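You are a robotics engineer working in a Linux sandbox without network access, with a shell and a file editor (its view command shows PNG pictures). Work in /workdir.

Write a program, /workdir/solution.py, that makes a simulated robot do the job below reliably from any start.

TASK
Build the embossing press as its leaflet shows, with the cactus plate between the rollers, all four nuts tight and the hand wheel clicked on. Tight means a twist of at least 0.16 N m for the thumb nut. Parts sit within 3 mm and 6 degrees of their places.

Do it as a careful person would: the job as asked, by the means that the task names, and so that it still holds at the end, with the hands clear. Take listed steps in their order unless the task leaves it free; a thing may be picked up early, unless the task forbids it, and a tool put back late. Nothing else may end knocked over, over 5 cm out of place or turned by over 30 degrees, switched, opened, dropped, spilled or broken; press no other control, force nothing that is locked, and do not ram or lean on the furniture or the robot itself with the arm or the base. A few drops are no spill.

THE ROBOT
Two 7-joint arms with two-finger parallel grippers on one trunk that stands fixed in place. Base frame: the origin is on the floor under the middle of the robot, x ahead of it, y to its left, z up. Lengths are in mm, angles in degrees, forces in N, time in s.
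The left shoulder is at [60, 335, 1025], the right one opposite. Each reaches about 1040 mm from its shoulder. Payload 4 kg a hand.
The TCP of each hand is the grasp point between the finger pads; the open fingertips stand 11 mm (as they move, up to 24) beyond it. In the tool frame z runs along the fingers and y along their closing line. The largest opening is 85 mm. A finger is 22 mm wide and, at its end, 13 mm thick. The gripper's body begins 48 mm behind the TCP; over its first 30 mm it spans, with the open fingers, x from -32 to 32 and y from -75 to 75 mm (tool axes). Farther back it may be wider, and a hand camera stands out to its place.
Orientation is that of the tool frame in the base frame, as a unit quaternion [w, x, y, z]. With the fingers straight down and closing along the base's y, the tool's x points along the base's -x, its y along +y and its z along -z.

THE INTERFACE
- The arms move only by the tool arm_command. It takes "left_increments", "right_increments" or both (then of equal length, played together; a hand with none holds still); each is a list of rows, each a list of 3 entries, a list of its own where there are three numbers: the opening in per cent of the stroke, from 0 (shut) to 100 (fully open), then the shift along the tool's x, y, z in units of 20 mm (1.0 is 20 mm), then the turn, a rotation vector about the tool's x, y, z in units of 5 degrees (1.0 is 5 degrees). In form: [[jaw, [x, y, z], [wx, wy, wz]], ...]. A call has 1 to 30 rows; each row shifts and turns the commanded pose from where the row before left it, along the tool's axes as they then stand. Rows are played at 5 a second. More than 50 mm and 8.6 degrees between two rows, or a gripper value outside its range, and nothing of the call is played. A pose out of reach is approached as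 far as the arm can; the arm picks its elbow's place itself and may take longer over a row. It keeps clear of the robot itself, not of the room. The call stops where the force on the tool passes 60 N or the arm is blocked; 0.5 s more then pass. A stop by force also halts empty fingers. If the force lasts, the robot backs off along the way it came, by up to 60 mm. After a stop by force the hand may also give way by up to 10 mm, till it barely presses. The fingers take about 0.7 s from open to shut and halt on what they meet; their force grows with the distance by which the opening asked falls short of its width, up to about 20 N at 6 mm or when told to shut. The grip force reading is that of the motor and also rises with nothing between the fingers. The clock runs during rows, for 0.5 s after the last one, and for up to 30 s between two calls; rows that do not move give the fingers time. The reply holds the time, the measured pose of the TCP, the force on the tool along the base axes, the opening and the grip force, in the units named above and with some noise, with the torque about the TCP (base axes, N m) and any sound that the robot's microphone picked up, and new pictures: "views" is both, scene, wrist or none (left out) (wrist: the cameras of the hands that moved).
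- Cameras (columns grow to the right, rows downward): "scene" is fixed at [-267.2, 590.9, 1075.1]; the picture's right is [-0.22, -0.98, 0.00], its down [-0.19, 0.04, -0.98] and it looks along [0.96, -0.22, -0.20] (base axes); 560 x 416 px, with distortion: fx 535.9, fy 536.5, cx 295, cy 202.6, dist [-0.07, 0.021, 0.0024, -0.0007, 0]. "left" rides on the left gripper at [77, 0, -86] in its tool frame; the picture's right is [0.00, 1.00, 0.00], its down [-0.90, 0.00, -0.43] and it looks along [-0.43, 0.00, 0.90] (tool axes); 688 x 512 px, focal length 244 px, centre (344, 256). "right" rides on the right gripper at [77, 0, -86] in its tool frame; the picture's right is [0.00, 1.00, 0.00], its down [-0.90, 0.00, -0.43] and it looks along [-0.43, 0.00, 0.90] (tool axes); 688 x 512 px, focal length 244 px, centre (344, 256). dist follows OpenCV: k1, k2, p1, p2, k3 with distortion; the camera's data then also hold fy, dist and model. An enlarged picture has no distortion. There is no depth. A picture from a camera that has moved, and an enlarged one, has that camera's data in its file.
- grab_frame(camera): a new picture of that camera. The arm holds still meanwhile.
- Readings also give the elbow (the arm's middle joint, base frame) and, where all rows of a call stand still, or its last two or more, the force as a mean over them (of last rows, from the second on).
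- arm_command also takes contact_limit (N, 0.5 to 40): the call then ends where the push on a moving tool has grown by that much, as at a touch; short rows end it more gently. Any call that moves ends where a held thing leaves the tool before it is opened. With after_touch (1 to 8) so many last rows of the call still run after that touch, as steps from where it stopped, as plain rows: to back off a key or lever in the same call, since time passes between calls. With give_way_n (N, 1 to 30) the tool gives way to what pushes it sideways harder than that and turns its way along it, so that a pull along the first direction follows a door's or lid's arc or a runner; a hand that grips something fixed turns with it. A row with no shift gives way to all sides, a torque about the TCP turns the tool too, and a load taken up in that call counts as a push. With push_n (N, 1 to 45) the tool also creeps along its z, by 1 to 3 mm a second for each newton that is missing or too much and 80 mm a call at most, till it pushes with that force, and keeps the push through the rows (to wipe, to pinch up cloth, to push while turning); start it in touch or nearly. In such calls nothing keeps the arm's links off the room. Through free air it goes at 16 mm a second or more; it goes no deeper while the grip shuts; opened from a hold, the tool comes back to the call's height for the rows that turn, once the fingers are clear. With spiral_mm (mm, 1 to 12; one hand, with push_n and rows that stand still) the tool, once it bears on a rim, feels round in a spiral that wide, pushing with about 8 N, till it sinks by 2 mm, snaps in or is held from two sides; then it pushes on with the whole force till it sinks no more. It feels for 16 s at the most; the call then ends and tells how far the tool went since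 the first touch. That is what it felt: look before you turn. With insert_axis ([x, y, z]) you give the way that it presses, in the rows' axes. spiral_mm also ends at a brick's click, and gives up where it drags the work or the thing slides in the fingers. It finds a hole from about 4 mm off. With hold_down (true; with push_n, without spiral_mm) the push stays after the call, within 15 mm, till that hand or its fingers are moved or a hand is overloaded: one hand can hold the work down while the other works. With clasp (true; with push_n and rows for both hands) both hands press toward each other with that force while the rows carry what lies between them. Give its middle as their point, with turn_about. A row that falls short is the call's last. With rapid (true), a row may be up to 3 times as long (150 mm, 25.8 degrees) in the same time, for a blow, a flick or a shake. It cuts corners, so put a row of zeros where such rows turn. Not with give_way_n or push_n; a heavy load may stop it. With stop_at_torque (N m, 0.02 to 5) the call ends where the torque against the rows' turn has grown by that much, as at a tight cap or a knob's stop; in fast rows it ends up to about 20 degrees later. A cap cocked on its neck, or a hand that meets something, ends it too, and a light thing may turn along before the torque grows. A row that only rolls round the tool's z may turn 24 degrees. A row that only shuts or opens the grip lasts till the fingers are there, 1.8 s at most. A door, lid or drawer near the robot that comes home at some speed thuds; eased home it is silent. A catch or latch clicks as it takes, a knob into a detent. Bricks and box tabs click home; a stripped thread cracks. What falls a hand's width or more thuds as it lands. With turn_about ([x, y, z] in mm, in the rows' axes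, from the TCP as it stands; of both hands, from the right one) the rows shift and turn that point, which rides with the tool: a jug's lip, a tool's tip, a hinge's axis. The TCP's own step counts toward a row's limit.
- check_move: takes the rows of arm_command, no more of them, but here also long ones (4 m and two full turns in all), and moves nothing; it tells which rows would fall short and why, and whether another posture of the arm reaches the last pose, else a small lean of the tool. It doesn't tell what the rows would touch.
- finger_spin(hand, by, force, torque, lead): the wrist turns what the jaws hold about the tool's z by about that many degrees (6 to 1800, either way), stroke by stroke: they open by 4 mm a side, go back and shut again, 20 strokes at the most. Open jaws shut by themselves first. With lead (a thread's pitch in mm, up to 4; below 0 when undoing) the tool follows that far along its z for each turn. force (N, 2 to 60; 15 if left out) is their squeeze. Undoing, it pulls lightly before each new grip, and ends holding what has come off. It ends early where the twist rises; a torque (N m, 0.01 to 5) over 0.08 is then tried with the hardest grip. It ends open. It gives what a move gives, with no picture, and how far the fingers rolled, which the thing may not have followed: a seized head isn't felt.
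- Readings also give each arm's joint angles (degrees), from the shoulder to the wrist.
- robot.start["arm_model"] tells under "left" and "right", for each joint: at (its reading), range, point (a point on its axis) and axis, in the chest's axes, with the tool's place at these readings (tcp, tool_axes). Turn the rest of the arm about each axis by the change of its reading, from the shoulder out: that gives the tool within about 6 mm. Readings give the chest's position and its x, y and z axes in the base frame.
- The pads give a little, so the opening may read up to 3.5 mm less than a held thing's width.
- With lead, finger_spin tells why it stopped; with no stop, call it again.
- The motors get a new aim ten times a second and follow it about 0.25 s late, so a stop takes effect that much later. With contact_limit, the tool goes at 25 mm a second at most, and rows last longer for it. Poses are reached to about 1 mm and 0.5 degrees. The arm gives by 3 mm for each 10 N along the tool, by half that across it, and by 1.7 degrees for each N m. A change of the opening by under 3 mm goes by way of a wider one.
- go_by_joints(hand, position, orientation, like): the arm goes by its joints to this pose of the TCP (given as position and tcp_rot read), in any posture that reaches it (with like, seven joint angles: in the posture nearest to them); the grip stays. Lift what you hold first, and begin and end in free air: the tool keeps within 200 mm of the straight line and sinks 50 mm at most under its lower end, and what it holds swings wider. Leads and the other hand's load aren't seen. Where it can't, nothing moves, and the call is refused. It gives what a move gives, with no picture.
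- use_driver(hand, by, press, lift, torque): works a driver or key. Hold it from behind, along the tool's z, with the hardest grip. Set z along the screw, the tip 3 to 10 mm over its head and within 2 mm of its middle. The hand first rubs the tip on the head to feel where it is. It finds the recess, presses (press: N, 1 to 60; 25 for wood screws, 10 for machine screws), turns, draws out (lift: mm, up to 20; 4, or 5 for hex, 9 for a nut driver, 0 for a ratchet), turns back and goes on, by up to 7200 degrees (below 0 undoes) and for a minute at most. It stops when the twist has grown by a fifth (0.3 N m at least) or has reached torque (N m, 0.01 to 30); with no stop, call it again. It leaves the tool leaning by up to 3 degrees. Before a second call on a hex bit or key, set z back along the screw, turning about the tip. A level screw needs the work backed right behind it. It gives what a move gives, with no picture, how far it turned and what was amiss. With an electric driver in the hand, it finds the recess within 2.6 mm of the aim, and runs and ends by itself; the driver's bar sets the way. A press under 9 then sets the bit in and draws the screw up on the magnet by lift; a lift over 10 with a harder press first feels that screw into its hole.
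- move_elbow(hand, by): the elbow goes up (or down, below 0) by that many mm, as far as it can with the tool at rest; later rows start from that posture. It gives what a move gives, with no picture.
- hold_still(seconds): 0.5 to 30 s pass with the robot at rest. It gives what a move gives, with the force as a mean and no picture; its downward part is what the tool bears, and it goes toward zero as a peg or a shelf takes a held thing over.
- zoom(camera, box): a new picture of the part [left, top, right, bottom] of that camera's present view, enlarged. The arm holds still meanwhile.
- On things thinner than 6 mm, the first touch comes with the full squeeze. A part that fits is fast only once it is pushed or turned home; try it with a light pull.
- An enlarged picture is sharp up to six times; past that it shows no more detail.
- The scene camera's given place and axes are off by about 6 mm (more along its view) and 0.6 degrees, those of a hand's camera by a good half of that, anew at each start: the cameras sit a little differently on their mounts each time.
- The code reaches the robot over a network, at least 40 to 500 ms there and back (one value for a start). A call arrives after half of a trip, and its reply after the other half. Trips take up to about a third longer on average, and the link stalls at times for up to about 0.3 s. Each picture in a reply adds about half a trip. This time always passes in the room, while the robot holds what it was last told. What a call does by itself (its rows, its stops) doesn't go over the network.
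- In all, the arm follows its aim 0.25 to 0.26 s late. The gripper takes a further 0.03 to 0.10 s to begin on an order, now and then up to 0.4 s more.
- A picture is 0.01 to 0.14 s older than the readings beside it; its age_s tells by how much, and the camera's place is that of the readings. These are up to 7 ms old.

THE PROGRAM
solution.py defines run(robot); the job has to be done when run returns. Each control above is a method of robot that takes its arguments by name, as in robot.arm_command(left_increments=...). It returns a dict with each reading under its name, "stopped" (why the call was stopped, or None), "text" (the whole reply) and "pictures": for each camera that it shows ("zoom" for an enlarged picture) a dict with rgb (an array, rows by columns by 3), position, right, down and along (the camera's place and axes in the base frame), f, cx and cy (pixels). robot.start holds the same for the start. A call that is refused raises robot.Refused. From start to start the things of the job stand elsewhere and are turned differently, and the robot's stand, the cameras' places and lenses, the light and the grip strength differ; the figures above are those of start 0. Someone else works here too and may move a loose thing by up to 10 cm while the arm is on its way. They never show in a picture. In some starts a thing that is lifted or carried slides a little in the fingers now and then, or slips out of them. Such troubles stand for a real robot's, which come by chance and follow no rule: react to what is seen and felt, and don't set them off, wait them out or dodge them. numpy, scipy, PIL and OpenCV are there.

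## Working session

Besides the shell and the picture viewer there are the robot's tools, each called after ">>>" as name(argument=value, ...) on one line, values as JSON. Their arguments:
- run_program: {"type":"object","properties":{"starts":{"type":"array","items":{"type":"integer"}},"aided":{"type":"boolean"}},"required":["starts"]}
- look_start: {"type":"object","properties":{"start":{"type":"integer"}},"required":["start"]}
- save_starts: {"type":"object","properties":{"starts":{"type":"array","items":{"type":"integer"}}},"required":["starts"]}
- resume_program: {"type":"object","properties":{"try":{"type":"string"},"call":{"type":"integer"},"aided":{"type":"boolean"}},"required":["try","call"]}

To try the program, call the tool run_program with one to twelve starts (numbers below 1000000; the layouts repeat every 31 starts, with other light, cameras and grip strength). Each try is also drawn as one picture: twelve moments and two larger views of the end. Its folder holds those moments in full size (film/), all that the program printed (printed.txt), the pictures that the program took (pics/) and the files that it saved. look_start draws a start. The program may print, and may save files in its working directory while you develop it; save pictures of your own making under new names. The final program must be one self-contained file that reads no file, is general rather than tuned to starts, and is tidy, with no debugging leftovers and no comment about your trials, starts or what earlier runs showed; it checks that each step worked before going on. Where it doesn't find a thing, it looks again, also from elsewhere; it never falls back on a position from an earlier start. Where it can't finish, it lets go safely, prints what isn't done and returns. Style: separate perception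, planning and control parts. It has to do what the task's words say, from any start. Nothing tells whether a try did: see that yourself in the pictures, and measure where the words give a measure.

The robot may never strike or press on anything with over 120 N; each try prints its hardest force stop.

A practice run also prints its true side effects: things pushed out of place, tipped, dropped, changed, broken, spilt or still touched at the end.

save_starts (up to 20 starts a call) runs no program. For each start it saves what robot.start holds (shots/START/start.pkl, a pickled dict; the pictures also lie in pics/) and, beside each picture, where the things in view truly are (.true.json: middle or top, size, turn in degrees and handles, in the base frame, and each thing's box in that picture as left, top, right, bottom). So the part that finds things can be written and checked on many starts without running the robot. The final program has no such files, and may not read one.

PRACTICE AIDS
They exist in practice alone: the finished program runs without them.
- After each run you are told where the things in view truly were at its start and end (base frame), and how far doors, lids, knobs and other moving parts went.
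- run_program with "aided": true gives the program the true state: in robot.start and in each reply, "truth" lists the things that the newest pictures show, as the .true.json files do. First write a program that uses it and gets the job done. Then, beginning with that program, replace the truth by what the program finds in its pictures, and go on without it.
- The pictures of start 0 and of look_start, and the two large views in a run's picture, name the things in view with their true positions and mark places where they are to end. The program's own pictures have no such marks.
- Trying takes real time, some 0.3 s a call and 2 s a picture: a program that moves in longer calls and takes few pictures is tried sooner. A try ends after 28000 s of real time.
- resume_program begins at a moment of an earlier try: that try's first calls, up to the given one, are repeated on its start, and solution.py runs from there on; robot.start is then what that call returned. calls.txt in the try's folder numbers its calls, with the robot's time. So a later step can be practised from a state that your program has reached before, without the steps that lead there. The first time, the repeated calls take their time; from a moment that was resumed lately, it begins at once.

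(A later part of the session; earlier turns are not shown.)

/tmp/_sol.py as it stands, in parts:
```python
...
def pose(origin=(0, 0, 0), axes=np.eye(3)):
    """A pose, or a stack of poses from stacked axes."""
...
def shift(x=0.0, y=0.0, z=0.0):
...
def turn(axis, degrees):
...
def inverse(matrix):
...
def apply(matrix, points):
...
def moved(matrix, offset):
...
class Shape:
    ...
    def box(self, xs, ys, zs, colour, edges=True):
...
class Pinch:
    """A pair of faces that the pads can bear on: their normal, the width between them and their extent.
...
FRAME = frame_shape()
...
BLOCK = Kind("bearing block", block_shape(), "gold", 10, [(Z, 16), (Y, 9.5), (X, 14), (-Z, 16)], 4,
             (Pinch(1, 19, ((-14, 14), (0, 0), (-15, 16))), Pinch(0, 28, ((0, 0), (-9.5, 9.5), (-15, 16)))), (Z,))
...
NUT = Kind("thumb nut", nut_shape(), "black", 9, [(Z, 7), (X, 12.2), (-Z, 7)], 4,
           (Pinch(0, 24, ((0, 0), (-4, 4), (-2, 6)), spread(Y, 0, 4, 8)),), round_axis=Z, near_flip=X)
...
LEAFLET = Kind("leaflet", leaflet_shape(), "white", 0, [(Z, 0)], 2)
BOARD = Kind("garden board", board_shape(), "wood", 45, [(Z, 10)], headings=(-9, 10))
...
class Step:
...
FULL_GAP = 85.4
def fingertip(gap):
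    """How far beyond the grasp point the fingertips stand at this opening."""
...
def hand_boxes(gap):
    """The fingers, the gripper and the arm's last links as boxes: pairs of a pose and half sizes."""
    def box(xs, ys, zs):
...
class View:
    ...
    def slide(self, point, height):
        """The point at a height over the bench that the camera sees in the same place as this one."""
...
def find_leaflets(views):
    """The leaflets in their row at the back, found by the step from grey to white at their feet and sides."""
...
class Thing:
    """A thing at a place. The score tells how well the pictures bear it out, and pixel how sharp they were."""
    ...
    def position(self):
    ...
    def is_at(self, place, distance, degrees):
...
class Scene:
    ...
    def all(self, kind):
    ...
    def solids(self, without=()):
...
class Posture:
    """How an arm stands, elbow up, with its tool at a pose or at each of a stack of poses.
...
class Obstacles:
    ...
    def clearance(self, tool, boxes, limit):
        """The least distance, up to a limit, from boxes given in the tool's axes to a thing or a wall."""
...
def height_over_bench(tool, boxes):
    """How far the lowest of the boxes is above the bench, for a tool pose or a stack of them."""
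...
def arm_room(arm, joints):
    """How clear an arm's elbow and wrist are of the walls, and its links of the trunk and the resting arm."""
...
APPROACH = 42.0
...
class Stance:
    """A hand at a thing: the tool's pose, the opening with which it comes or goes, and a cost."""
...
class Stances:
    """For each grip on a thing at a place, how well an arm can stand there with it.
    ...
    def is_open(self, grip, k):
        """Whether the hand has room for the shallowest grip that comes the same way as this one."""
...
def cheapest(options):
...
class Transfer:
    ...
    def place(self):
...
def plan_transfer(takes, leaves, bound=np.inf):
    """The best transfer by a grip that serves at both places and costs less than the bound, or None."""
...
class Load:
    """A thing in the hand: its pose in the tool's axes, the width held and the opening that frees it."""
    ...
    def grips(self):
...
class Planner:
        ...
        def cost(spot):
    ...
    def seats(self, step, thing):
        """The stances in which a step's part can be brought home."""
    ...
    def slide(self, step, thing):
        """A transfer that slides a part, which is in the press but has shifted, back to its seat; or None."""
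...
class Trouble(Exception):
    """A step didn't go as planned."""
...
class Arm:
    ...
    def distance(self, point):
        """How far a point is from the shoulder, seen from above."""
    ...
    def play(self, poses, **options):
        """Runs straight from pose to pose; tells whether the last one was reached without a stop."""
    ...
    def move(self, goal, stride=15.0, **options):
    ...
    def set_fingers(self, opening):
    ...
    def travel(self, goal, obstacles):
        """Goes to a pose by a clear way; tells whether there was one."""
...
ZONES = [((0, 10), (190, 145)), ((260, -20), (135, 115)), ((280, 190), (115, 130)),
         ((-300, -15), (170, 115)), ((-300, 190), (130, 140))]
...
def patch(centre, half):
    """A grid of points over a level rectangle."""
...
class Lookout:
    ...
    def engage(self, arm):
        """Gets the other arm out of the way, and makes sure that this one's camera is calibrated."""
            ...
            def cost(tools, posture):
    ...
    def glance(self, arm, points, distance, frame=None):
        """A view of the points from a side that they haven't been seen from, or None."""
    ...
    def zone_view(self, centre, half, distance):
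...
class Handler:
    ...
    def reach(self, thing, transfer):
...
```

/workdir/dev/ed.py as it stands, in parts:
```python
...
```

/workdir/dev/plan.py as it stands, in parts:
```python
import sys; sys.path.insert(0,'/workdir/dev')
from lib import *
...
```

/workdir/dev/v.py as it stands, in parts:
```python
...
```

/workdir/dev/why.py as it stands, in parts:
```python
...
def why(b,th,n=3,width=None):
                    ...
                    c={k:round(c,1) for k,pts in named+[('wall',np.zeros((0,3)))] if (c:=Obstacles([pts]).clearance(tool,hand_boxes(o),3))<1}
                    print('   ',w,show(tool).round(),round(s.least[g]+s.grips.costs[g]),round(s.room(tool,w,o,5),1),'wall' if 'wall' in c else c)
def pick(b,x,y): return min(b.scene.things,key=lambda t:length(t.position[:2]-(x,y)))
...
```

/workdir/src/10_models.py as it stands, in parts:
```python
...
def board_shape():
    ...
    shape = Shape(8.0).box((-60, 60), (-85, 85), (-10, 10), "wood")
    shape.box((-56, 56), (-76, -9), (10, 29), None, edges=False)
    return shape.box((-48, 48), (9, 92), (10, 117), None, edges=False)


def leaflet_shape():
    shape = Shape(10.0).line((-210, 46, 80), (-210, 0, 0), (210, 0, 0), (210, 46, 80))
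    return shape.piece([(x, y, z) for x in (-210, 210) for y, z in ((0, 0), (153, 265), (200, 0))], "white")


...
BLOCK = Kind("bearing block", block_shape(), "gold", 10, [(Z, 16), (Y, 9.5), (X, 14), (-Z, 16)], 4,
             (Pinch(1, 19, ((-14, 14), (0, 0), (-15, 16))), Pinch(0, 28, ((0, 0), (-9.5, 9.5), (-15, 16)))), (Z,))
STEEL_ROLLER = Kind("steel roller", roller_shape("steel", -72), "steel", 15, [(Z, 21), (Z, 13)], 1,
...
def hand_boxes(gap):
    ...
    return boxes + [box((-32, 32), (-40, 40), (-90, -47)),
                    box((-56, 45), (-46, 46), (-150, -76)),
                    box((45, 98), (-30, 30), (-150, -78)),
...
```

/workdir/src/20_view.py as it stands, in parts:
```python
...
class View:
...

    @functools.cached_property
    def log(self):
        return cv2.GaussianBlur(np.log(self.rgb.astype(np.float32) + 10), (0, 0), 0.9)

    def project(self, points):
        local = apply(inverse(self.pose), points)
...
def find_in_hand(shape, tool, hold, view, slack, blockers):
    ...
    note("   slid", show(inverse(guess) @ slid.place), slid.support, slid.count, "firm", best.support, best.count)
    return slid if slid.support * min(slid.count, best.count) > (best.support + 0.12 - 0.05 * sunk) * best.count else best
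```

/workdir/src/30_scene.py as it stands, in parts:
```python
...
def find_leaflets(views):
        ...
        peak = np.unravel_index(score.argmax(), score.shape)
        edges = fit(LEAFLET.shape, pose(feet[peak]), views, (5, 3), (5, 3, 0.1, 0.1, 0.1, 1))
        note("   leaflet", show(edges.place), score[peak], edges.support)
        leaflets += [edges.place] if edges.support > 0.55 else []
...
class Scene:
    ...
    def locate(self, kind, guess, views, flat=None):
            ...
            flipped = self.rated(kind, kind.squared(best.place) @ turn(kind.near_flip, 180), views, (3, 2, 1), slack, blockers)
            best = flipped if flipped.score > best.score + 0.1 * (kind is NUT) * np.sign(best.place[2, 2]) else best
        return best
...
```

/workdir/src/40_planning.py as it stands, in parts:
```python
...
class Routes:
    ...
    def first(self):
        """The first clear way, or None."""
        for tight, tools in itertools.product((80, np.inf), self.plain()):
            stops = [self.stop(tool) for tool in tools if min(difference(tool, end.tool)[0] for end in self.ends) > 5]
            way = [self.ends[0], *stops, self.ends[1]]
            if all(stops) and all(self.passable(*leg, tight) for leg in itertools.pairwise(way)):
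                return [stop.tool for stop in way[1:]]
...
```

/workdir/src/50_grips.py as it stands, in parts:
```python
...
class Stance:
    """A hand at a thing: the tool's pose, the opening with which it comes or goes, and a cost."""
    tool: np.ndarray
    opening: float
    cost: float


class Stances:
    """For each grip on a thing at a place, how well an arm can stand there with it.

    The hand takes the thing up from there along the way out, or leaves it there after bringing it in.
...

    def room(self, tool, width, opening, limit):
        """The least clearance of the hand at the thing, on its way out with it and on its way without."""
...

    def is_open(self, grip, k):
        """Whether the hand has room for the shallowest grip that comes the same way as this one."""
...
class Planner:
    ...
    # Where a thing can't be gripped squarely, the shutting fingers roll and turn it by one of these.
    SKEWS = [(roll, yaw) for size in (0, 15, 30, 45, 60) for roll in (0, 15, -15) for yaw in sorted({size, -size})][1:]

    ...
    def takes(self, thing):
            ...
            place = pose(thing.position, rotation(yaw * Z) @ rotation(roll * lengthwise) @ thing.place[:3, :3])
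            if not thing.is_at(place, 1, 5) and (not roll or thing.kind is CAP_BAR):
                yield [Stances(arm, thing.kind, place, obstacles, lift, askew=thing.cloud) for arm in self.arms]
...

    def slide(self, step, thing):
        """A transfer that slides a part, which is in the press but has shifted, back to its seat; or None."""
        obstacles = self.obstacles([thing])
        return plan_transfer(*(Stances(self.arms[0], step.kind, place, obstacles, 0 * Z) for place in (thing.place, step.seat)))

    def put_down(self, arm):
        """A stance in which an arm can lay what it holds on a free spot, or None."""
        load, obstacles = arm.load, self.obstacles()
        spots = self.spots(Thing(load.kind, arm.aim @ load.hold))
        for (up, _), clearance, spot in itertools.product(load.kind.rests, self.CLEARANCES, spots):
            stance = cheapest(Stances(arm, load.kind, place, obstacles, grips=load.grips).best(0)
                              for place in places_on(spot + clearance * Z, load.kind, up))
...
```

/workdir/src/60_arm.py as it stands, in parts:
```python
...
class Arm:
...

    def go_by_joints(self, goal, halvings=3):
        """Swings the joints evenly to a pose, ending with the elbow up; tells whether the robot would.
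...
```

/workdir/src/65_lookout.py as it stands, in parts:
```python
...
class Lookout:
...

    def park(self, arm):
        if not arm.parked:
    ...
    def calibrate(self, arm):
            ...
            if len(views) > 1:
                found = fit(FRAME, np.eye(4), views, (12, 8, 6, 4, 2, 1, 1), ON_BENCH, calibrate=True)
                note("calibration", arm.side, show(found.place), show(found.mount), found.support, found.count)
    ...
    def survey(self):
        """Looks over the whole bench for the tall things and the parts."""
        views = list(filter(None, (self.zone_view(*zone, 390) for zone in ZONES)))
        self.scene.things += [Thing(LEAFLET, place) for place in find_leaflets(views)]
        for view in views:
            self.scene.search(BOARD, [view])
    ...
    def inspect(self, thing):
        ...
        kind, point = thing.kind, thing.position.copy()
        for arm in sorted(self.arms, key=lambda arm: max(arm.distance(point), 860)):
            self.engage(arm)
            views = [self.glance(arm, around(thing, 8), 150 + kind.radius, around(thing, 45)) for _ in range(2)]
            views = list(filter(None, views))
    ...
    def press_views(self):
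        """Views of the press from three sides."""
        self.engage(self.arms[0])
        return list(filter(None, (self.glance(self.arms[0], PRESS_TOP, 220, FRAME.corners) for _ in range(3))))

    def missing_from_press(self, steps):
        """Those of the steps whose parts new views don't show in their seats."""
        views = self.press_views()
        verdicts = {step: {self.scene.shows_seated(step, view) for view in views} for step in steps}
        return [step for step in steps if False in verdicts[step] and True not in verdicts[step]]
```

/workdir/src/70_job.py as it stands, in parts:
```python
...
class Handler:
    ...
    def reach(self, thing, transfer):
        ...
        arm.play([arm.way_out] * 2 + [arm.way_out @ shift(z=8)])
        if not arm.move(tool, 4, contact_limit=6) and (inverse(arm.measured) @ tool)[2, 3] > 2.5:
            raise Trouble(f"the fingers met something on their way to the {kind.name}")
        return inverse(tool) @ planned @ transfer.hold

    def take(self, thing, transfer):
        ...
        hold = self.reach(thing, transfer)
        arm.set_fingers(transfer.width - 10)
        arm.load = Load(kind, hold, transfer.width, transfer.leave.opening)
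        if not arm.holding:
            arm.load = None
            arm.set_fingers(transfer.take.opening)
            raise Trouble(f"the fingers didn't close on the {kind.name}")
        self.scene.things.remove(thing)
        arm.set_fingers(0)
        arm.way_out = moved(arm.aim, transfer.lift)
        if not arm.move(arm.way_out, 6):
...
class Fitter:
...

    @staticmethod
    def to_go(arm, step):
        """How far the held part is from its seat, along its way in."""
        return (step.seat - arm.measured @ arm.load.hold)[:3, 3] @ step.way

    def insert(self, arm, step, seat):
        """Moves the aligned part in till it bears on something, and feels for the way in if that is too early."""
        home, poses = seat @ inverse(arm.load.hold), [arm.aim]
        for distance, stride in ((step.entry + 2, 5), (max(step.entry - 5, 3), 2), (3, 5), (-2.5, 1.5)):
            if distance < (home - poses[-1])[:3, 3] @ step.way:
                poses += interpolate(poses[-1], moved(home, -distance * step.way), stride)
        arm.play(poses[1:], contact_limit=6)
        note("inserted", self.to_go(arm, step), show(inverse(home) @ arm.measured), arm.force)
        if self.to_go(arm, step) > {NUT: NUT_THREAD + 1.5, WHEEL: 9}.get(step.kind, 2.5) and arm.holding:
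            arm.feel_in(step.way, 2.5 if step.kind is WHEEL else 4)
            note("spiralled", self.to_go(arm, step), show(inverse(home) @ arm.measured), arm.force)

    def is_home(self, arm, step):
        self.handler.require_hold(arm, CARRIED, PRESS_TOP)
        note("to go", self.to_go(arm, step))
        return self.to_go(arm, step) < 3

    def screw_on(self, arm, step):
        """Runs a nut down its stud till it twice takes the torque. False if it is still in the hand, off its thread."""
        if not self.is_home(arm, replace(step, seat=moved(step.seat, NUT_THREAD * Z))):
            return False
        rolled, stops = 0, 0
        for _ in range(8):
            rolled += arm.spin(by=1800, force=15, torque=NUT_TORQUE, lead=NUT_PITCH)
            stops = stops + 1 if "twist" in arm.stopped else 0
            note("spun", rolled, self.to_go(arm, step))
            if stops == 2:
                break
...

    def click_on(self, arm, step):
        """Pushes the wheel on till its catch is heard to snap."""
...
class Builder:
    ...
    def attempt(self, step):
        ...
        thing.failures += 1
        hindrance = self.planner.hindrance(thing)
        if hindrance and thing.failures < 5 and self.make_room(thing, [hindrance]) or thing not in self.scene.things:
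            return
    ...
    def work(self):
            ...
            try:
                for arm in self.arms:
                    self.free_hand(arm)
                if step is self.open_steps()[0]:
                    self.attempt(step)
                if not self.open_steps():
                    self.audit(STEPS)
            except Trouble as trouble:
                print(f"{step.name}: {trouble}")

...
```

```bash
cd /workdir && export OMP_NUM_THREADS=1 OPENBLAS_NUM_THREADS=1 && grep '  leaflet' runs/023_start117/log.txt | head -2; grep -E '^#(19[5-9]|209|21[01]) ' runs/023_start117/log.txt | cut -c1-200; grep -E '^(TRANSFER|STAGING|STEP upper front)' runs/023_start117/log.txt | sed -n 5,13p | cut -c1-190; python3 dev/v.py 023_start117 189-195
```

```text
   leaflet [-8.5 160.0 0.0 -0.2 0.0 -0.0] 2.433160125575167 0.8709149105982761
   leaflet [-636.7 159.3 -0.0 0.0 0.0 -0.0] 1.0272994662853 0.8550720639679984
#195 zoom {} t=None r0.8 c237  
#196 arm_command {'left_increments': 3} t=521.1 r0.6 c237 [802.2, 377.7, 806.7] F[0.1, 0.0, 0.5] T[-0.01, 0.01, 0.01] gap 27.9 j7 108.2 j6 61.5 
#197 arm_command {'left_increments': 9, 'contact_limit': 6} t=523.7 r1.1 c237 [808.7, 386.7, 781.4] F[-1.3, -0.4, -0.1] T[0.03, -0.02, 0.1] gap 27.9 j7 108.5 j6 60.4 stopped in row 9 (left hand): the 
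#198 arm_command {'left_increments': 5} t=525.3 r0.7 c237 [799.7, 373.1, 815.9] F[0.6, 1.1, 0.0] T[0.03, 0.03, 0.02] gap 27.9 j7 108.1 j6 62.3 
#199 arm_command {'left_increments': 2} t=527.0 r0.6 c237 [799.9, 373.3, 815.9] F[0.2, -0.1, -0.2] T[-0.01, 0.0, -0.03] gap 85.0 j7 108.1 j6 62.3 
#209 arm_command {'left_increments': 3} t=550.3 r0.6 c241 [805.5, 381.1, 815.1] F[-0.4, -0.5, -0.1] T[-0.02, -0.02, -0.02] gap 28.1 j7 117.4 j6 71.4 
#210 arm_command {'left_increments': 9, 'contact_limit': 6} t=553.0 r1.3 c241 [809.0, 387.7, 787.3] F[-1.7, -1.4, 1.2] T[0.1, 0.03, 0.08] gap 28.4 j7 117.5 j6 70.1 stopped in row 9 (left hand): the fo
#211 arm_command {'left_increments': 5} t=554.5 r0.7 c241 [805.5, 379.2, 822.7] F[-1.0, 0.4, -0.1] T[0.0, -0.02, 0.01] gap 27.7 j7 117.0 j6 71.1 
TRANSFER left [0.0 -0.0 -19.6 90.0 0.0 0.0] [-177.1 49.6 32.6 68.5 -0.1 180.0] [-0.0 -0.0 56.1 90.0 0.0 180.0] [ 0.  0. 30.] 42 35 5.203168807582209
TRANSFER left [-0.0 0.0 20.0 180.0 0.0 180.0] [174.3 9.1 35.9 5.5 0.2 180.0] [0.0 40.0 78.0 -0.0 0.0 180.0] [ 0.  0. 30.] 35 35 6.931808149367868
STEP upper front block 176
TRANSFER left [-8.4 0.0 20.3 180.0 22.5 180.0] [247.6 211.6 36.2 -77.9 22.6 179.8] [8.4 -40.0 78.3 -0.0 22.5 180.0] [ 0.  0. 30.] 28 35 45.841443353309494
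STEP upper front block 197
TRANSFER left [-7.2 0.0 27.0 180.0 15.0 180.0] [248.2 212.5 42.9 -78.0 15.2 -179.8] [7.2 -40.0 85.0 -0.0 15.0 180.0] [ 0.  0. 30.] 28 35 72.18190295703313
STEP upper front block 210
TRANSFER left [-8.8 0.0 21.2 180.0 22.5 180.0] [248.6 211.0 37.1 -78.0 22.7 -179.8] [8.8 -40.0 79.2 -0.0 22.5 180.0] [ 0.  0. 30.] 28 35 102.0000355863755
STAGING feed table left [0.0 -8.0 -11.1 -90.0 0.0 0.0] [-352.4 234.9 23.0 -9.4 -2.7 -169.6] [191.9 16.0 14.1 30.0 0.0 180.0] 85.4 32.76322056941577
[191, 193, 195]
```

View /workdir/view/a.png

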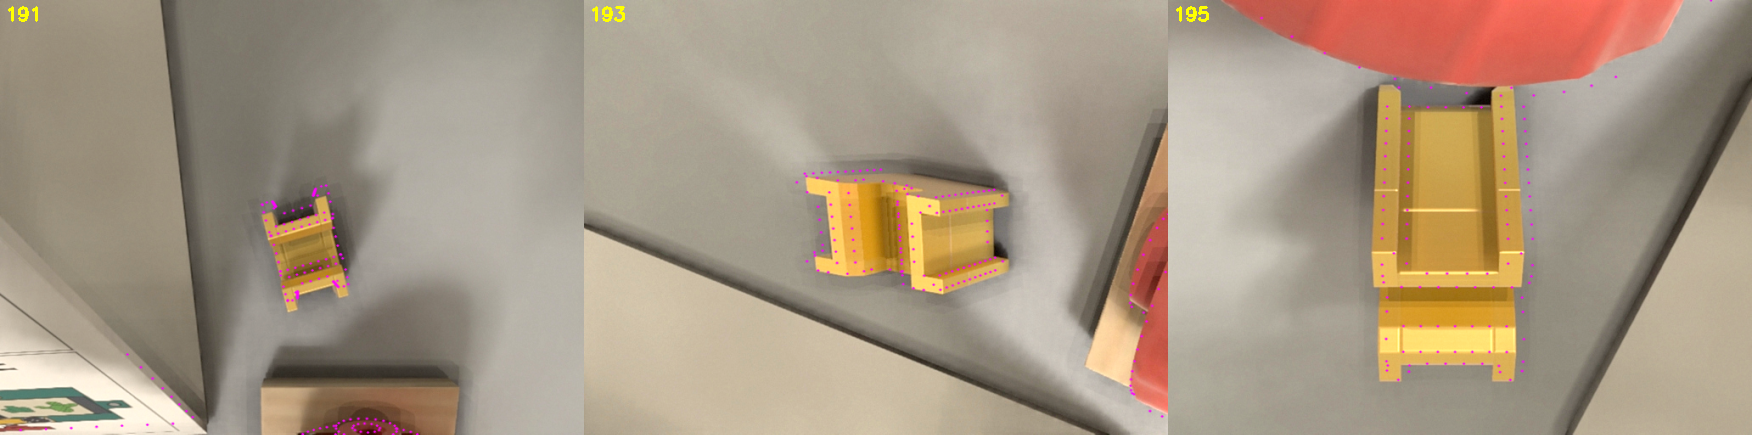

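```bash
cd /workdir && export OMP_NUM_THREADS=1 OPENBLAS_NUM_THREADS=1 && grep -E '^  bearing|review bearing' runs/023_start123/log.txt | head -12 | cut -c1-120; python3 dev/v.py 023_start123 45-62
```

```text
   review bearing block [142.5 36.1 16.0 -73.0 0.0 0.0] 0.83 0.89 [0.76]
   review bearing block [234.5 -49.4 16.0 -44.3 -0.0 180.0] 0.56 0.77 [0.71]
  bearing block [142.5 36.1 16.0 -73.0 0.0 0.0] 0.89 
  bearing block [234.5 -49.4 16.0 -44.3 -0.0 180.0] 0.77 
  bearing block [304.3 -12.8 15.9 176.6 0.1 0.0] 0.79 
  bearing block [325.3 -115.8 16.0 -149.4 0.1 -0.0] 0.91 
   review bearing block [326.1 -115.3 16.1 -149.3 0.1 -0.1] 0.91 0.95 [0.81 0.89]
   review bearing block [235.5 -48.4 16.1 -43.8 0.1 180.0] 0.77 0.83 [0.81 0.83]
   review bearing block [305.6 -12.0 16.0 176.7 0.2 -0.1] 0.79 0.89 [0.74 0.84]
   review bearing block [161.6 -75.0 19.9 -2.2 5.3 -159.5] 0.72 0.46 [0.63 0.57]
   review bearing block [143.5 36.5 16.0 -72.7 0.2 -0.0] 0.89 0.8 [0.76]
   review bearing block [114.3 -57.6 18.6 -12.0 -65.0 0.5] 0.9 0.92 [0.8  0.74]
[46, 48, 50, 56, 62]
```

View /workdir/view/a.png

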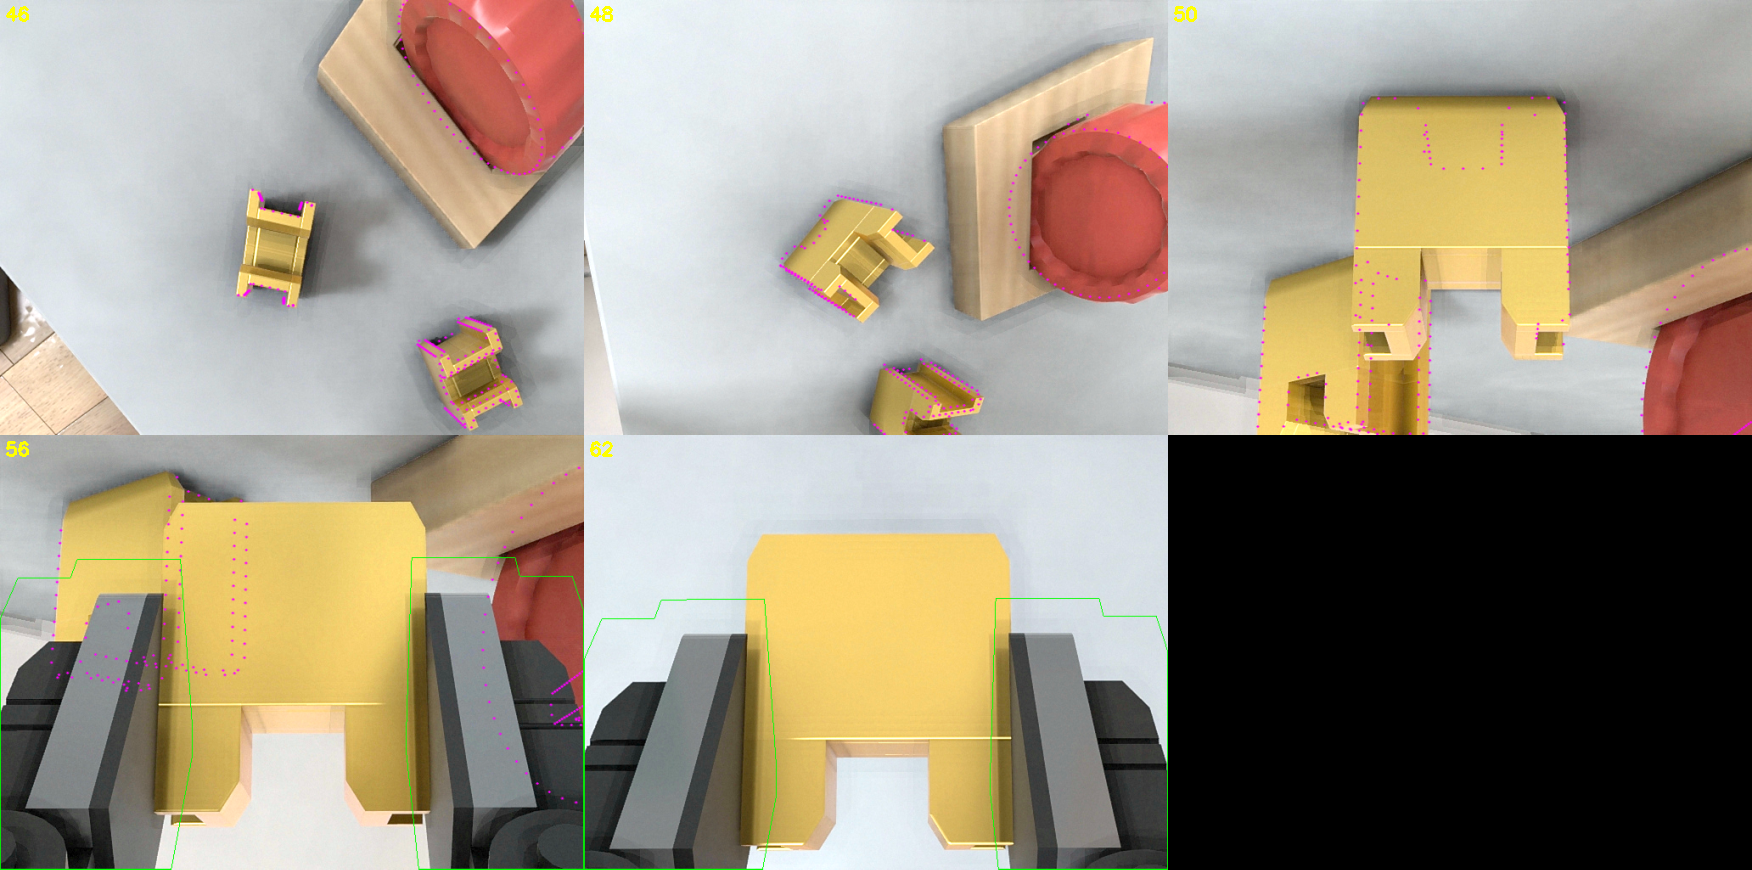

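```bash
cd /workdir && cat > /tmp/e1.py <<'E'
import sys; sys.path.insert(0,'/workdir/dev')
from ed import *
# models
sub(M,"Pinch(0, 28, ((0, 0), (-9.5, 9.5), (-15, 16)))), (Z,))","Pinch(0, 28, ((0, 0), (-9.5, 9.5), (-15, 16)))), (Z,),\n             near_flip=X)")
span(M,"    shape.box((-56, 56), (-76, -9), (10, 29), None, edges=False)","\n\ndef leaflet_shape",
'''    for spans in (((-56, 56), (-76, -9), (10, 29)), ((-46, 46), (12, 91), (10, 72)), ((-46, 8), (18, 83), (72, 90)),
                  ((34, 46), (14, 88), (72, 99)), ((34, 46), (34, 70), (99, 114))):
        shape.box(*spans, None, edges=False)
    return shape
''')
sub(M,"for y, z in ((0, 0), (153, 265), (200, 0))]","for y, z in ((-2, 0), (151, 265), (200, 0))]")
span(M,"                    box((-56, 45), (-46, 46), (-150, -76)),","\n\n\n@functools.cache\ndef hand_shape",
'''                    box((-41, 41), (-41, 41), (-128, -76)),
                    box((-57, -38), (-20, 20), (-114, -75)),
                    box((38, 102), (-18, 18), (-128, -75)),
                    box((-48, 90), (-48, 48), (-250, -128))]''')
# scene
sub(S,"best = flipped if flipped.score > best.score + 0.1 * (kind is NUT) * np.sign(best.place[2, 2]) else best",
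"""bias = {NUT: 0.1, BLOCK: 0.05}.get(kind, 0) * round(best.place[2, 2])
            best = flipped if flipped.score > best.score + bias else best""")
sub(S,"        edges = fit(LEAFLET.shape, pose(feet[peak]), views, (5, 3), (5, 3, 0.1, 0.1, 0.1, 1))\n",
"""        edges = max((fit(LEAFLET.shape, pose(feet[peak]) @ turn(Z, yaw), views, (8, 5, 3), (5, 4, 0.1, 0.1, 0.1, 2))
                     for yaw in (0, -3, 3)), key=lambda found: found.support)
""")
sub(V,"    return slid if slid.support * min(slid.count, best.count) > (best.support + 0.12 - 0.05 * sunk) * best.count else best",
"""    gain = slid.support * min(slid.count, best.count) - (best.support + 0.12 - 0.05 * sunk) * best.count
    return slid if gain > 0 and slid.count > 20 else best""")
# lookout
sub(L,"found = fit(FRAME, np.eye(4), views, (12, 8, 6, 4, 2, 1, 1), ON_BENCH, calibrate=True)",
"""found = fit(FRAME, np.eye(4), views, (12, 8, 6, 4, 2, 1, 1), ON_BENCH, blockers=self.scene.solids()[1:],
                            calibrate=True)""")
E
python3 /tmp/e1.py; sed -n 165,245p src/20_view.py
```

```text
    """
    def jacobian(points, across, origin, frame):
        return np.hstack([across @ frame, np.radians(np.cross(points - origin, across) @ frame)])

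    def placed():
        return pose(guess[:3, 3] + axes @ state[0, :3], rotation(axes @ state[0, 3:]) @ guess[:3, :3])

    slacks = np.array([slack, MOUNT_SLACK if calibrate else [1e-3] * 6]
                      + [READING_SLACK if len(views) > 1 else [1e-3] * 6] * len(views), float)
    stiffness, state = slacks.ravel() ** -2, np.zeros(slacks.shape)
    support, count = 0.0, 0
    for stage, reach in enumerate(reaches):
        place, terms = placed(), []
        for k, view in enumerate(views):
            recorded = view.pose
            view.pose = recorded @ nudge(state[1] + state[2 + k])
            points, across, offsets, clarity = edge_candidates(view, shape, place, reach, blockers)
            rows = np.zeros((len(points), *state.shape))
            rows[:, 0] = jacobian(points, across, place[:3, 3], axes)
            rows[:, 1] = rows[:, 2 + k] = -jacobian(points, across, view.eye, view.pose[:3, :3])
            noise = np.full(len(points), max(0.35, 0.8 * view.pixel_size(place[:3, 3])))
            terms.append((rows.reshape(len(points), state.size), offsets, clarity, noise))
            view.pose = recorded
        rows, offsets, clarity, noise = (np.concatenate(column) for column in zip(*terms))
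        step, count = np.zeros(state.size), len(rows)
        if stage == 0 and reach > 2 and count:
            step[:3] = vote(rows, offsets, clarity, slack, reach, noise)
        for share in (0.35, 0.3, 0.25, 0.2, 0.15, 0.12):
            width = np.maximum(share * reach, noise)
            shares = likelihoods(offsets, clarity ** 2, rows @ step, width)
            total = shares.sum(1) + 1e-9
            weights = total / (total + 0.05) / width ** 2
            step = np.linalg.solve(rows.T @ (rows * weights[:, None]) + np.diag(stiffness),
                                   rows.T @ (weights * (shares * offsets).sum(1) / total) - stiffness * state.ravel())
        state += step.reshape(state.shape)
        found = likelihoods(offsets, np.minimum(3 * clarity, 1), rows @ step, 1.3 * noise)
        support = found.max(1, initial=0).sum() / (count + 3)
    return Fit(placed(), float(support), count, nudge(state[1]))


def teal_pixels(view):
    red, green, blue = np.moveaxis(view.log, 2, 0)
    return ((green - red > 0.22) & (blue - red > 0.15) & (green - blue > -0.15)).astype(np.float32)


def find_frame(views, base):
    """The rough pose of the press's frame, with its front toward the robot's base, or None."""
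    cell = 5.0
    xs, ys = np.meshgrid(np.arange(100, 1150, cell), np.arange(-900, 900, cell), indexing="ij")
    layers = []
    for height in (8, 35):
        points = apply(base, np.stack([xs, ys, np.full_like(xs, BENCH_HEIGHT + height)], -1))
        teal = sum(view.sample(teal_pixels(view) * view.clear, points) for view in views)
        seen = sum(view.sample(view.clear, points) for view in views)
        layers.append(((teal - 2 * (seen - teal)) / np.maximum(seen, 1.5)).astype(np.float32))
    u, v = (np.indices((51, 51)) - 25) * cell
    best = (0.25, None)
    for yaw in range(0, 180, 3):
        x, y = abs(rotation(-yaw * Z)[:2, :2] @ [u.ravel(), v.ravel()]).reshape(2, 51, 51)
        sections = [(x < 100) & (y < 50), (x > 36) & (x < 80) & (y < 14) | (x > 10) & (x < 42) & (abs(y - 40) < 6)]
        score = sum(share * cv2.filter2D(layer, -1, section / section.sum())
                    for share, layer, section in zip((0.7, 0.3), layers, sections))
        peak = np.unravel_index(score.argmax(), score.shape)
        if score[peak] > best[0]:
            best = (score[peak], shift(xs[peak], ys[peak], BENCH_HEIGHT) @ turn(Z, yaw))
    place = best[1]
    if place is None:
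        return None
    if place[:2, 1] @ place[:2, 3] < 0:
        place = place @ turn(Z, 180)
    fits = [fit(FRAME, base @ place @ turn(Z, yaw), [view], (10, 5, 3, 2), ON_BENCH) for yaw in (-3, 0, 3) for view in views]
    return max(fits, key=lambda found: found.support * min(found.count, 300)).place


PRESS_SLACK = (2.5, 2.5, 0.6, 0.1, 0.1, 0.4)
SEAT_SLACK = (2, 2, 1, 2, 2, 2)
JUST_TAKEN = (2.5, 0.6, 0.7, 0.7, 0.5, 0.7)
CARRIED = (0.5, 0.3, 0.5, 0.3, 0.3, 0.3)
SLID = (2.0, 0.4, 12.0, 0.7, 8.0, 0.7)
```

```bash
cd /workdir && export OMP_NUM_THREADS=1 OPENBLAS_NUM_THREADS=1 && grep -h '^calibration' runs/02[13]_*/log.txt | awk '{print $2,$3,$4,$6,$(NF-1)}' | awk '{ if ($5>0.58 && ($2+0<3)) printf "%s %s %s %s| ", $1,$2,$3,$4}' | fold -w 220 | tail -4; grep -n "ON_BENCH =\|MOUNT_SLACK =\|READING_SLACK =" src/20_view.py; cat > /tmp/t6.py <<'E'
import sys; sys.path.insert(0,'/workdir/dev')
from lib import *
for run,groups in (('023_start121',[(499,508),(509,517),(518,525),(526,533)]),):
    V=views(run)
    for a,b in groups:
        vs=[V[i] for i in V if a<i<=b]; sc=state(run,a).scene
        for slack in (ON_BENCH,PRESS_SLACK):
            r=fit(FRAME,np.eye(4),vs,(12,8,6,4,2,1,1),slack,blockers=sc.solids()[1:],calibrate=True); print(len(vs),show(r.place)[:4],show(r.mount),round(r.support,2),r.count)
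E
python3 /tmp/t6.py
```

```text
right [-1.1 -3.3 0.3| right [1.8 -1.8 0.4| left [0.4 -0.6 0.4| left [0.0 0.9 0.2| left [3.6 -6.9 0.3| left [-2.0 -2.4 0.7| right [3.5 1.5 0.2| left [0.1 0.5 -0.4| right [2.0 -2.9 0.2| left [-0.1 -0.0 -0.2| left [-1.4 -2.
5 0.1| left [-7.0 0.4 0.1| right [-1.0 -0.5 -0.3| left [-0.4 -0.0 0.3| left [-4.3 -0.7 0.0| left [-4.6 -2.5 0.4| left [-0.7 0.4 0.8| left [-4.4 0.3 0.2| left [-9.2 3.7 0.4| right [-0.8 -1.1 0.5| right [0.6 4.0 -0.5| left
 [0.6 0.0 0.6| left [-2.0 -2.1 0.0| right [-1.6 -5.0 0.1| right [1.8 0.2 -0.2| left [0.4 -0.5 -0.0| right [4.6 -1.0 -0.4| left [0.1 0.4 0.2| right [2.3 -0.5 0.9| left [0.4 0.1 -0.3| right [-1.4 1.2 -0.7| left [-0.5 -0.5 
-0.2| left [-1.5 -2.7 -0.5| 133:READING_SLACK = np.array([0.6, 0.6, 0.6, 0.08, 0.08, 0.08])
134:MOUNT_SLACK = np.array([3.0, 3.0, 4.0, 0.7, 0.7, 0.7])
137:ON_BENCH = (30, 30, 0.001, 0.001, 0.001, 30)
4 [-1.25  0.34 -0.   -0.53] [ 2.43  2.04 -3.69  0.27 -0.26 -0.45] 0.79 386
4 [-1.08  0.4  -0.5  -0.39] [ 2.87  2.91 -2.91  0.08 -0.26 -0.18] 0.8 352
4 [-0.68  0.23 -0.   -0.61] [ 2.88  1.74 -3.26  0.28 -0.39 -0.46] 0.81 533
4 [-0.16  0.73 -0.73 -0.64] [ 2.63  1.4  -2.68  0.34 -0.35 -0.4 ] 0.82 504
4 [-0.51  0.63 -0.   -0.59] [ 1.6   1.48 -3.26  0.27 -0.18 -0.43] 0.8 366
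4 [-0.38  0.88 -0.19 -0.3 ] [ 1.59  1.43 -3.    0.02 -0.12 -0.39] 0.8 361
4 [-1.27  0.24 -0.   -0.29] [ 3.24  2.5  -2.29 -0.01 -0.44 -0.19] 0.78 429
4 [-1.13  0.51 -0.16 -0.29] [ 3.39  3.08 -1.89  0.01 -0.5  -0.  ] 0.79 418
```

```bash
cd /workdir && cat > /tmp/e2.py <<'E'
import sys; sys.path.insert(0,'/workdir/dev')
from ed import *
# routes refuse a goal at which the hand has no room
sub(P,'''        """The first clear way, or None."""
''','''        """The first clear way, or None."""
        goal, hand = self.ends[1].tool, hand_boxes(round(self.arm.gap))
        if min(height_over_bench(goal, hand), self.obstacles.clearance(goal, hand, 1)) < -2:
            return None
''')
# skewed grips
sub(R,'''    """A hand at a thing: the tool's pose, the opening with which it comes or goes, and a cost."""
    tool: np.ndarray
    opening: float
    cost: float
''','''    """A hand at a thing: the tool's pose, the opening with which it comes or goes, and a cost.

    The open hand goes in farther by the lead, where its fingertips have to be at their full depth early.
    """
    tool: np.ndarray
    opening: float
    cost: float
    lead: float = 0.0
''')
span(R,"    def room(self, tool, width, opening, limit):","    def is_open(self, grip, k):",'''    def room(self, stance, width, limit):
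        """The least clearance of the hand at the thing, on its way out with it and on its way without."""
        tool, opening = stance.tool, stance.opening
        checks = [(tool @ shift(z=stance.lead), opening), (tool, width)]
        checks += [(tool @ shift(z=-APPROACH * share), opening) for share in (0.3, 0.65, 1)]
        checks += [(moved(tool, self.way_out * share), width) for share in (0.3, 0.65, 1)]
        checks += [(tool @ turn(Z, a), opening) for a in range(30, 360, 30) if self.spinning]
        for place, gap in checks:
            limit = self.obstacles.clearance(place, hand_boxes(gap), limit)
            if limit < 1:
                break
        return limit

    def straddling(self, tool, width, cost):
        """The narrowest stance, if any, in which the askew thing passes between the pads from edge to edge."""
        across, _, along = apply(inverse(tool), self.askew.points).T
        across = across[along < fingertip(width) - 3]
        if all((abs(across - edge) < 4).any() for edge in (-8, 8)):
            for opening in np.minimum(width + np.array([12, 20, 28, 40, 52, 64]), FULL_GAP):
                lead, boxes = fingertip(width) - fingertip(opening), hand_boxes(opening)
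                entry = tool @ shift(z=lead)
                if self.askew.clearance(entry, boxes, 3) >= 3 and height_over_bench(entry, boxes) > 0:
                    return [Stance(tool, opening, cost + 4, lead)]
        return []

    def stance(self, tool, width, cost):
        """The stance at a tool pose with the opening that serves best, or None if the hand has no room."""
        square = [Stance(tool, min(width + spare, FULL_GAP), cost + penalty) for spare, penalty in ((9, 4), (16, 0))]
        found = []
        for stance in self.straddling(tool, width, cost) if self.askew else square:
            room = self.room(stance, width, 5.0)
            if room < 1 or arm_room(self.arm, Posture(self.arm.shoulder, tool).joints) < 15:
                break
            found.append(replace(stance, cost=stance.cost + 3 * (5 - room)))
        return cheapest(found)

''')
sub(R,"    SKEWS = [(roll, yaw) for size in (0, 15, 30, 45, 60) for roll in (0, 15, -15) for yaw in sorted({size, -size})][1:]",
"""    SKEWS = [(roll, yaw) for rolls in ((0, 8, -8), (14, -14)) for size in (0, 15, 30, 45, 60)
             for roll in rolls for yaw in sorted({size, -size})][1:]""")
sub(R,"            if not thing.is_at(place, 1, 5) and","            if not thing.is_at(place, 1, 4) and")
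span(R,"    def slide(self, step, thing):","    def put_down",'''    def slide(self, step, thing):
        """A transfer that slides a part, which is in the press but has shifted, back to its seat; or None."""
        arm, obstacles = self.arms[0], self.obstacles([thing])
        return plan_transfer(*(Stances(arm, step.kind, place, obstacles, 0 * Z) for place in (thing.place, step.seat)))

    def spin(self, step, nut):
        """A transfer that goes nowhere, for turning a nut that sits on its stud; or None."""
        stances = self.seats(replace(step, seat=nut.place), nut)
        return plan_transfer(stances, stances)

''')
# handler
sub(J,'''        if not arm.move(tool, 4, contact_limit=6) and (inverse(arm.measured) @ tool)[2, 3] > 2.5:
            raise Trouble(f"the fingers met something on their way to the {kind.name}")
''','''        entry = tool @ shift(z=stance.lead)
        if not arm.move(entry, 4, contact_limit=6) and (inverse(arm.measured) @ entry)[2, 3] > 2.5:
            raise Trouble(f"the fingers met something on their way to the {kind.name}")
        if stance.lead:
            arm.shut_at_depth(transfer.width)
''')
sub(J,'''        arm.set_fingers(transfer.width - 10)
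        arm.load = Load(kind, hold, transfer.width, transfer.leave.opening)
        if not arm.holding:
''','''        arm.set_fingers(transfer.width - 10)
        if arm.gap > transfer.width - 4.5:
            arm.set_fingers(0)
        arm.load = Load(kind, hold, transfer.width, transfer.leave.opening)
        if not arm.holding:
''')
sub(J,'''        self.scene.things.remove(thing)
        arm.set_fingers(0)
''','''        self.scene.things.remove(thing)
''')
sub(A,'''    def go_by_joints(self, goal, halvings=3):''','''    def shut_at_depth(self, width):
        """Shuts the fingers to a width step by step, drawing the hand back so that their tips keep their depth."""
        for gap in np.linspace(self.opening, width, int((self.opening - width) / 7) + 2)[1:]:
            drawn_back = self.aim @ shift(z=fingertip(self.opening) - fingertip(gap))
            self.opening = float(gap)
            self.play([drawn_back] * 2)

    def go_by_joints(self, goal, halvings=3):''')
span(J,"    def screw_on(self, arm, step):","    def click_on",'''    @staticmethod
    def run_down(arm, travel):
        """Turns a nut down its stud till it takes the torque; tells whether it did so after about that travel."""
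        rolled, due = 0, 360 * travel / NUT_PITCH
        for _ in range(6):
            rolled += arm.spin(by=1800, torque=NUT_TORQUE, lead=NUT_PITCH)
            if "twist" in arm.stopped:
                rolled += arm.spin(by=60, torque=NUT_TORQUE, lead=NUT_PITCH)
                note("spun", rolled, due)
                if "twist" in arm.stopped or rolled > 0.9 * due:
                    return rolled > 0.5 * due
        return False

    def screw_on(self, arm, step):
        """Screws the held nut tight. If it doesn't take its thread, it is turned back and stays in the hand."""
        if not self.is_home(arm, replace(step, seat=moved(step.seat, NUT_THREAD * Z))):
            return False
        if self.run_down(arm, NUT_THREAD):
            return True
        arm.spin(by=-900, lead=-NUT_PITCH)
        arm.set_fingers(0)
        return False

    def tighten(self, step, nut, transfer):
        """Goes on with a nut that has been let go part of the way down its stud."""
        self.handler.reach(nut, transfer)
        if self.run_down(transfer.arm, nut.position[2] - step.seat[2, 3] - 1.5):
            self.scene.things.remove(nut)
            self.scene.seated[step] = Thing(NUT, step.seat)
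        self.handler.withdraw(transfer.arm)

''')
sub(J,'''        hindrance = self.planner.hindrance(thing)
''','''        if kind is NUT and thing.is_at(step.seat, NUT_THREAD + 2, 7) and thing.failures % 2:
            transfer = self.planner.spin(step, thing)
            if transfer:
                self.fitter.tighten(step, thing, transfer)
            return
        hindrance = self.planner.hindrance(thing)
''')
# lookout
sub(L,'''    def park(self, arm):''','''    def ready(self, arms):
        """Yields those of the arms that can be engaged, each when it is."""
        for arm in arms:
            try:
                self.engage(arm)
            except Trouble as trouble:
                print(trouble)
            else:
                yield arm

    def park(self, arm):''')
sub(L,'''        for arm in self.arms:
            if arm.distance(centre) < 1100:
                self.engage(arm)
                view = self.glance(arm, patch(centre, half), distance)
                if view:
                    return view
        return None
''','''        arms = self.ready(arm for arm in self.arms if arm.distance(centre) < 1100)
        return next(filter(None, (self.glance(arm, patch(centre, half), distance) for arm in arms)), None)
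''')
sub(L,'''        for arm in sorted(self.arms, key=lambda arm: max(arm.distance(point), 860)):
            self.engage(arm)
''','''        for arm in self.ready(sorted(self.arms, key=lambda arm: max(arm.distance(point), 860))):
''')
sub(L,'''        views = list(filter(None, (self.zone_view(*zone, 390) for zone in ZONES)))
        self.scene.things += [Thing(LEAFLET, place) for place in find_leaflets(views)]
''','''        self.engage(self.arms[0])
        views = []
        for zones in (ZONES, ZONES[2::2], ZONES[::2]):
            views += filter(None, (self.zone_view(*zone, 390) for zone in zones))
            leaflets = find_leaflets(views)
            if len(leaflets) >= LEAFLET.count:
                break
        self.scene.things += [Thing(LEAFLET, place) for place in leaflets]
''')
E
python3 /tmp/e2.py; sed -i 's/round(s.room(tool,w,o,5),1)/round(s.room(Stance(tool,o,0),w,5),1)/' dev/why.py; export OMP_NUM_THREADS=1 OPENBLAS_NUM_THREADS=1; python3 dev/why.py 023_start123,-385,123; cat /tmp/s021.txt; ls runs | grep -c .; for s in 115 116 117 118 119 120 121 123 125 126 127; do echo -n "023_start$s,$(grep -m1 '^STEP' runs/023_start$s/log.txt | awk '{print $NF}') "; done > /tmp/s023.txt; cat /tmp/s023.txt
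```

```text
thumb nut [-384.69  123.06    6.87 -179.24    0.09    0.06] lift [ 0.  0. 30.]
  right {24.0: (56, 0)} 0.7
    24 [-379.  117.   28.  136.  -37.  180.] 21 -20.0 {'garden board': -20.0}
    24 [-379.  118.   27.  136.  -37.  180.] 21 -20.0 {'garden board': -20.0}
  left {24.0: (359, 0)} 0.8
    24 [-386.  119.   27.   76.    0.  180.] 0 -6.6 {'garden board': -6.6}
    24 [-386.  119.   28.   76.    0.  180.] 0 -5.6 {'garden board': -5.6}
021_start93,23 021_start94,21 021_start95,21 021_start96,22 021_start97,22 021_start98,21 021_start99,21 021_start100,21 021_start101,23 021_start102,21 021_start103,21 021_start104,21 75
023_start115,22 023_start116,21 023_start117,22 023_start118,22 023_start119,21 023_start120,23 023_start121,21 023_start123,21 023_start125,21 023_start126,21 023_start127,22 
```

```bash
cd /workdir && export OMP_NUM_THREADS=1 OPENBLAS_NUM_THREADS=1; cat > /tmp/t7.py <<'E'
import sys; sys.path.insert(0,'/workdir/dev')
from lib import *
from why import pick
b=state('023_start123'); th=pick(b,-385,123); ob=b.planner.obstacles([th]); print([ (t.kind.name,show(t.place)) for t in b.scene.things if t.kind in (BOARD,LEAFLET)])
s=Stances(b.arms[1],NUT,th.place,ob); out=[]
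for g,k in zip(*np.nonzero(np.isfinite(s.costs))):
    tool=s.places[k]@s.grips.tools[g]; out.append((s.obstacles.clearance(tool,hand_boxes(33),5),g,k,tool))
out.sort(key=lambda o:-o[0])
for c,g,k,tool in out[:8]:
    print(round(c,1),g,k,show(tool).round(),round(s.room(Stance(tool,33,0),24,5),1),round(Posture(b.arms[1].shoulder,tool).spare),round(arm_room(b.arms[1],Posture(b.arms[1].shoulder,tool).joints)),[round(s.obstacles.clearance(tool,[x],5)) for x in hand_boxes(33)])
print(np.unique(s.grips.tools[abs(s.grips.tools[:,2,2])>.999][:,:3,3].round(1),axis=0).T)
E
python3 /tmp/t7.py
```

```text
[('leaflet', array([ -0.2 , 162.26,   0.  ,  -0.03,  -0.  ,   0.  ])), ('leaflet', array([-638.27,  161.89,   -0.  ,   -0.05,    0.  ,    0.  ])), ('garden board', array([-408.13,   -5.3 ,   10.06,    0.04,   -0.31,   -0.05]))]
0.5 3285 11 [-384.  127.   35.   76.    0.  180.] 0.5 5 167 [5, 5, 5, 5, 5, 5, 5, 5, 5, 5, 3, 1, 0, 5, 5]
0.5 3269 12 [-385.  123.   35.   91.    0.  180.] 0.5 7 171 [5, 5, 5, 5, 5, 5, 5, 5, 5, 5, 5, 1, 0, 5, 5]
0.5 3285 12 [-385.  127.   35.   91.    0.  180.] 0.5 5 167 [5, 5, 5, 5, 5, 5, 5, 5, 5, 5, 5, 4, 0, 5, 5]
-0.2 3286 11 [-384.  127.   34.   76.    0.  180.] -0.2 5 167 [5, 5, 5, 5, 5, 5, 5, 5, 5, 5, 3, 0, 0, 5, 5]
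-0.2 3306 11 [-383.  131.   29.   76.    0.  180.] -0.2 4 163 [5, 5, 5, 5, 5, 5, 5, 5, 5, 5, 5, 1, 0, 5, 5]
-0.2 3308 11 [-383.  131.   27.   76.    0.  180.] -0.2 4 163 [5, 5, 5, 5, 5, 5, 5, 5, 5, 5, 5, 1, 0, 5, 5]
-0.2 3303 11 [-383.  131.   32.   76.    0.  180.] -0.2 4 163 [5, 5, 5, 5, 5, 5, 5, 5, 5, 5, 5, 1, 0, 5, 5]
-0.2 3305 11 [-383.  131.   30.   76.    0.  180.] -0.2 4 163 [5, 5, 5, 5, 5, 5, 5, 5, 5, 5, 5, 1, 0, 5, 5]
[[  0.    0.    0.    0.    0.    0.    0.    0.    0.    0.    0.    0.    0.    0.    0.    0.    0.    0.    0.    0.    0.    0.    0.    0.    0.    0.    0.
    0.    0.    0.    0.    0.    0.    0.    0.    0.    0.    0.    0.    0.    0.    0.    0.    0.    0.    0.    0.    0.    0.    0.    0.    0.    0.    0.
    0.    0.    0.    0.    0.    0.    0.    0.    0.    0.    0.    0.    0.    0.    0.    0.    0.    0.    0.    0.    0.    0.    0.    0.    0.    0.    0.
    0.    0.    0.    0.    0.    0.    0.    0.    0.    0.    0.    0.    0.    0.    0.    0.    0.    0.    0.    0.    0.    0.    0.    0.    0.    0.    0.
    0.    0.    0.    0.    0.    0.    0.    0.    0.    0.    0.    0.    0.    0.    0.    0.    0.    0.    0.    0.    0.    0.    0.    0.    0.    0.    0.
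    0.    0.    0. ]
 [ -8.   -8.   -8.   -8.   -8.   -8.   -8.   -8.   -8.   -8.   -8.   -8.   -8.   -8.   -8.   -8.   -8.   -8.   -8.   -8.   -8.   -8.   -8.   -8.   -8.   -8.   -8.
   -4.   -4.   -4.   -4.   -4.   -4.   -4.   -4.   -4.   -4.   -4.   -4.   -4.   -4.   -4.   -4.   -4.   -4.   -4.   -4.   -4.   -4.   -4.   -4.   -4.   -4.   -4.
   -4.   -0.   -0.   -0.   -0.   -0.   -0.   -0.   -0.   -0.   -0.   -0.   -0.    0.    0.    0.    0.    0.    0.    0.    0.    0.    0.    0.    0.    0.    0.
    0.    0.    4.    4.    4.    4.    4.    4.    4.    4.    4.    4.    4.    4.    4.    4.    4.    4.    4.    4.    4.    4.    4.    4.    4.    4.    4.
    4.    4.    4.    8.    8.    8.    8.    8.    8.    8.    8.    8.    8.    8.    8.    8.    8.    8.    8.    8.    8.    8.    8.    8.    8.    8.    8.
    8.    8.    8. ]
 [-22.7 -21.7 -20.7 -19.7 -18.7 -17.7 -16.7 -15.7 -14.7 -13.7 -12.7  12.7  13.7  14.7  15.7  16.7  17.7  18.7  19.7  20.7  21.7  22.7  23.7  24.7  25.7  26.7  27.7
  -23.7 -22.7 -21.7 -20.7 -19.7 -18.7 -17.7 -16.7 -15.7 -14.7 -13.7 -12.7  12.7  13.7  14.7  15.7  16.7  17.7  18.7  19.7  20.7  21.7  22.7  23.7  24.7  25.7  26.7
   27.7 -23.7 -22.7 -21.7 -20.7 -19.7 -18.7 -17.7 -16.7 -15.7 -14.7 -13.7 -12.7  12.7  13.7  14.7  15.7  16.7  17.7  18.7  19.7  20.7  21.7  22.7  23.7  24.7  25.7
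   26.7  27.7 -23.7 -22.7 -21.7 -20.7 -19.7 -18.7 -17.7 -16.7 -15.7 -14.7 -13.7 -12.7  12.7  13.7  14.7  15.7  16.7  17.7  18.7  19.7  20.7  21.7  22.7  23.7  24.7
   25.7  26.7  27.7 -23.7 -22.7 -21.7 -20.7 -19.7 -18.7 -17.7 -16.7 -15.7 -14.7 -13.7 -12.7  12.7  13.7  14.7  15.7  16.7  17.7  18.7  19.7  20.7  21.7  22.7  23.7
   24.7  25.7  26.7]]
```

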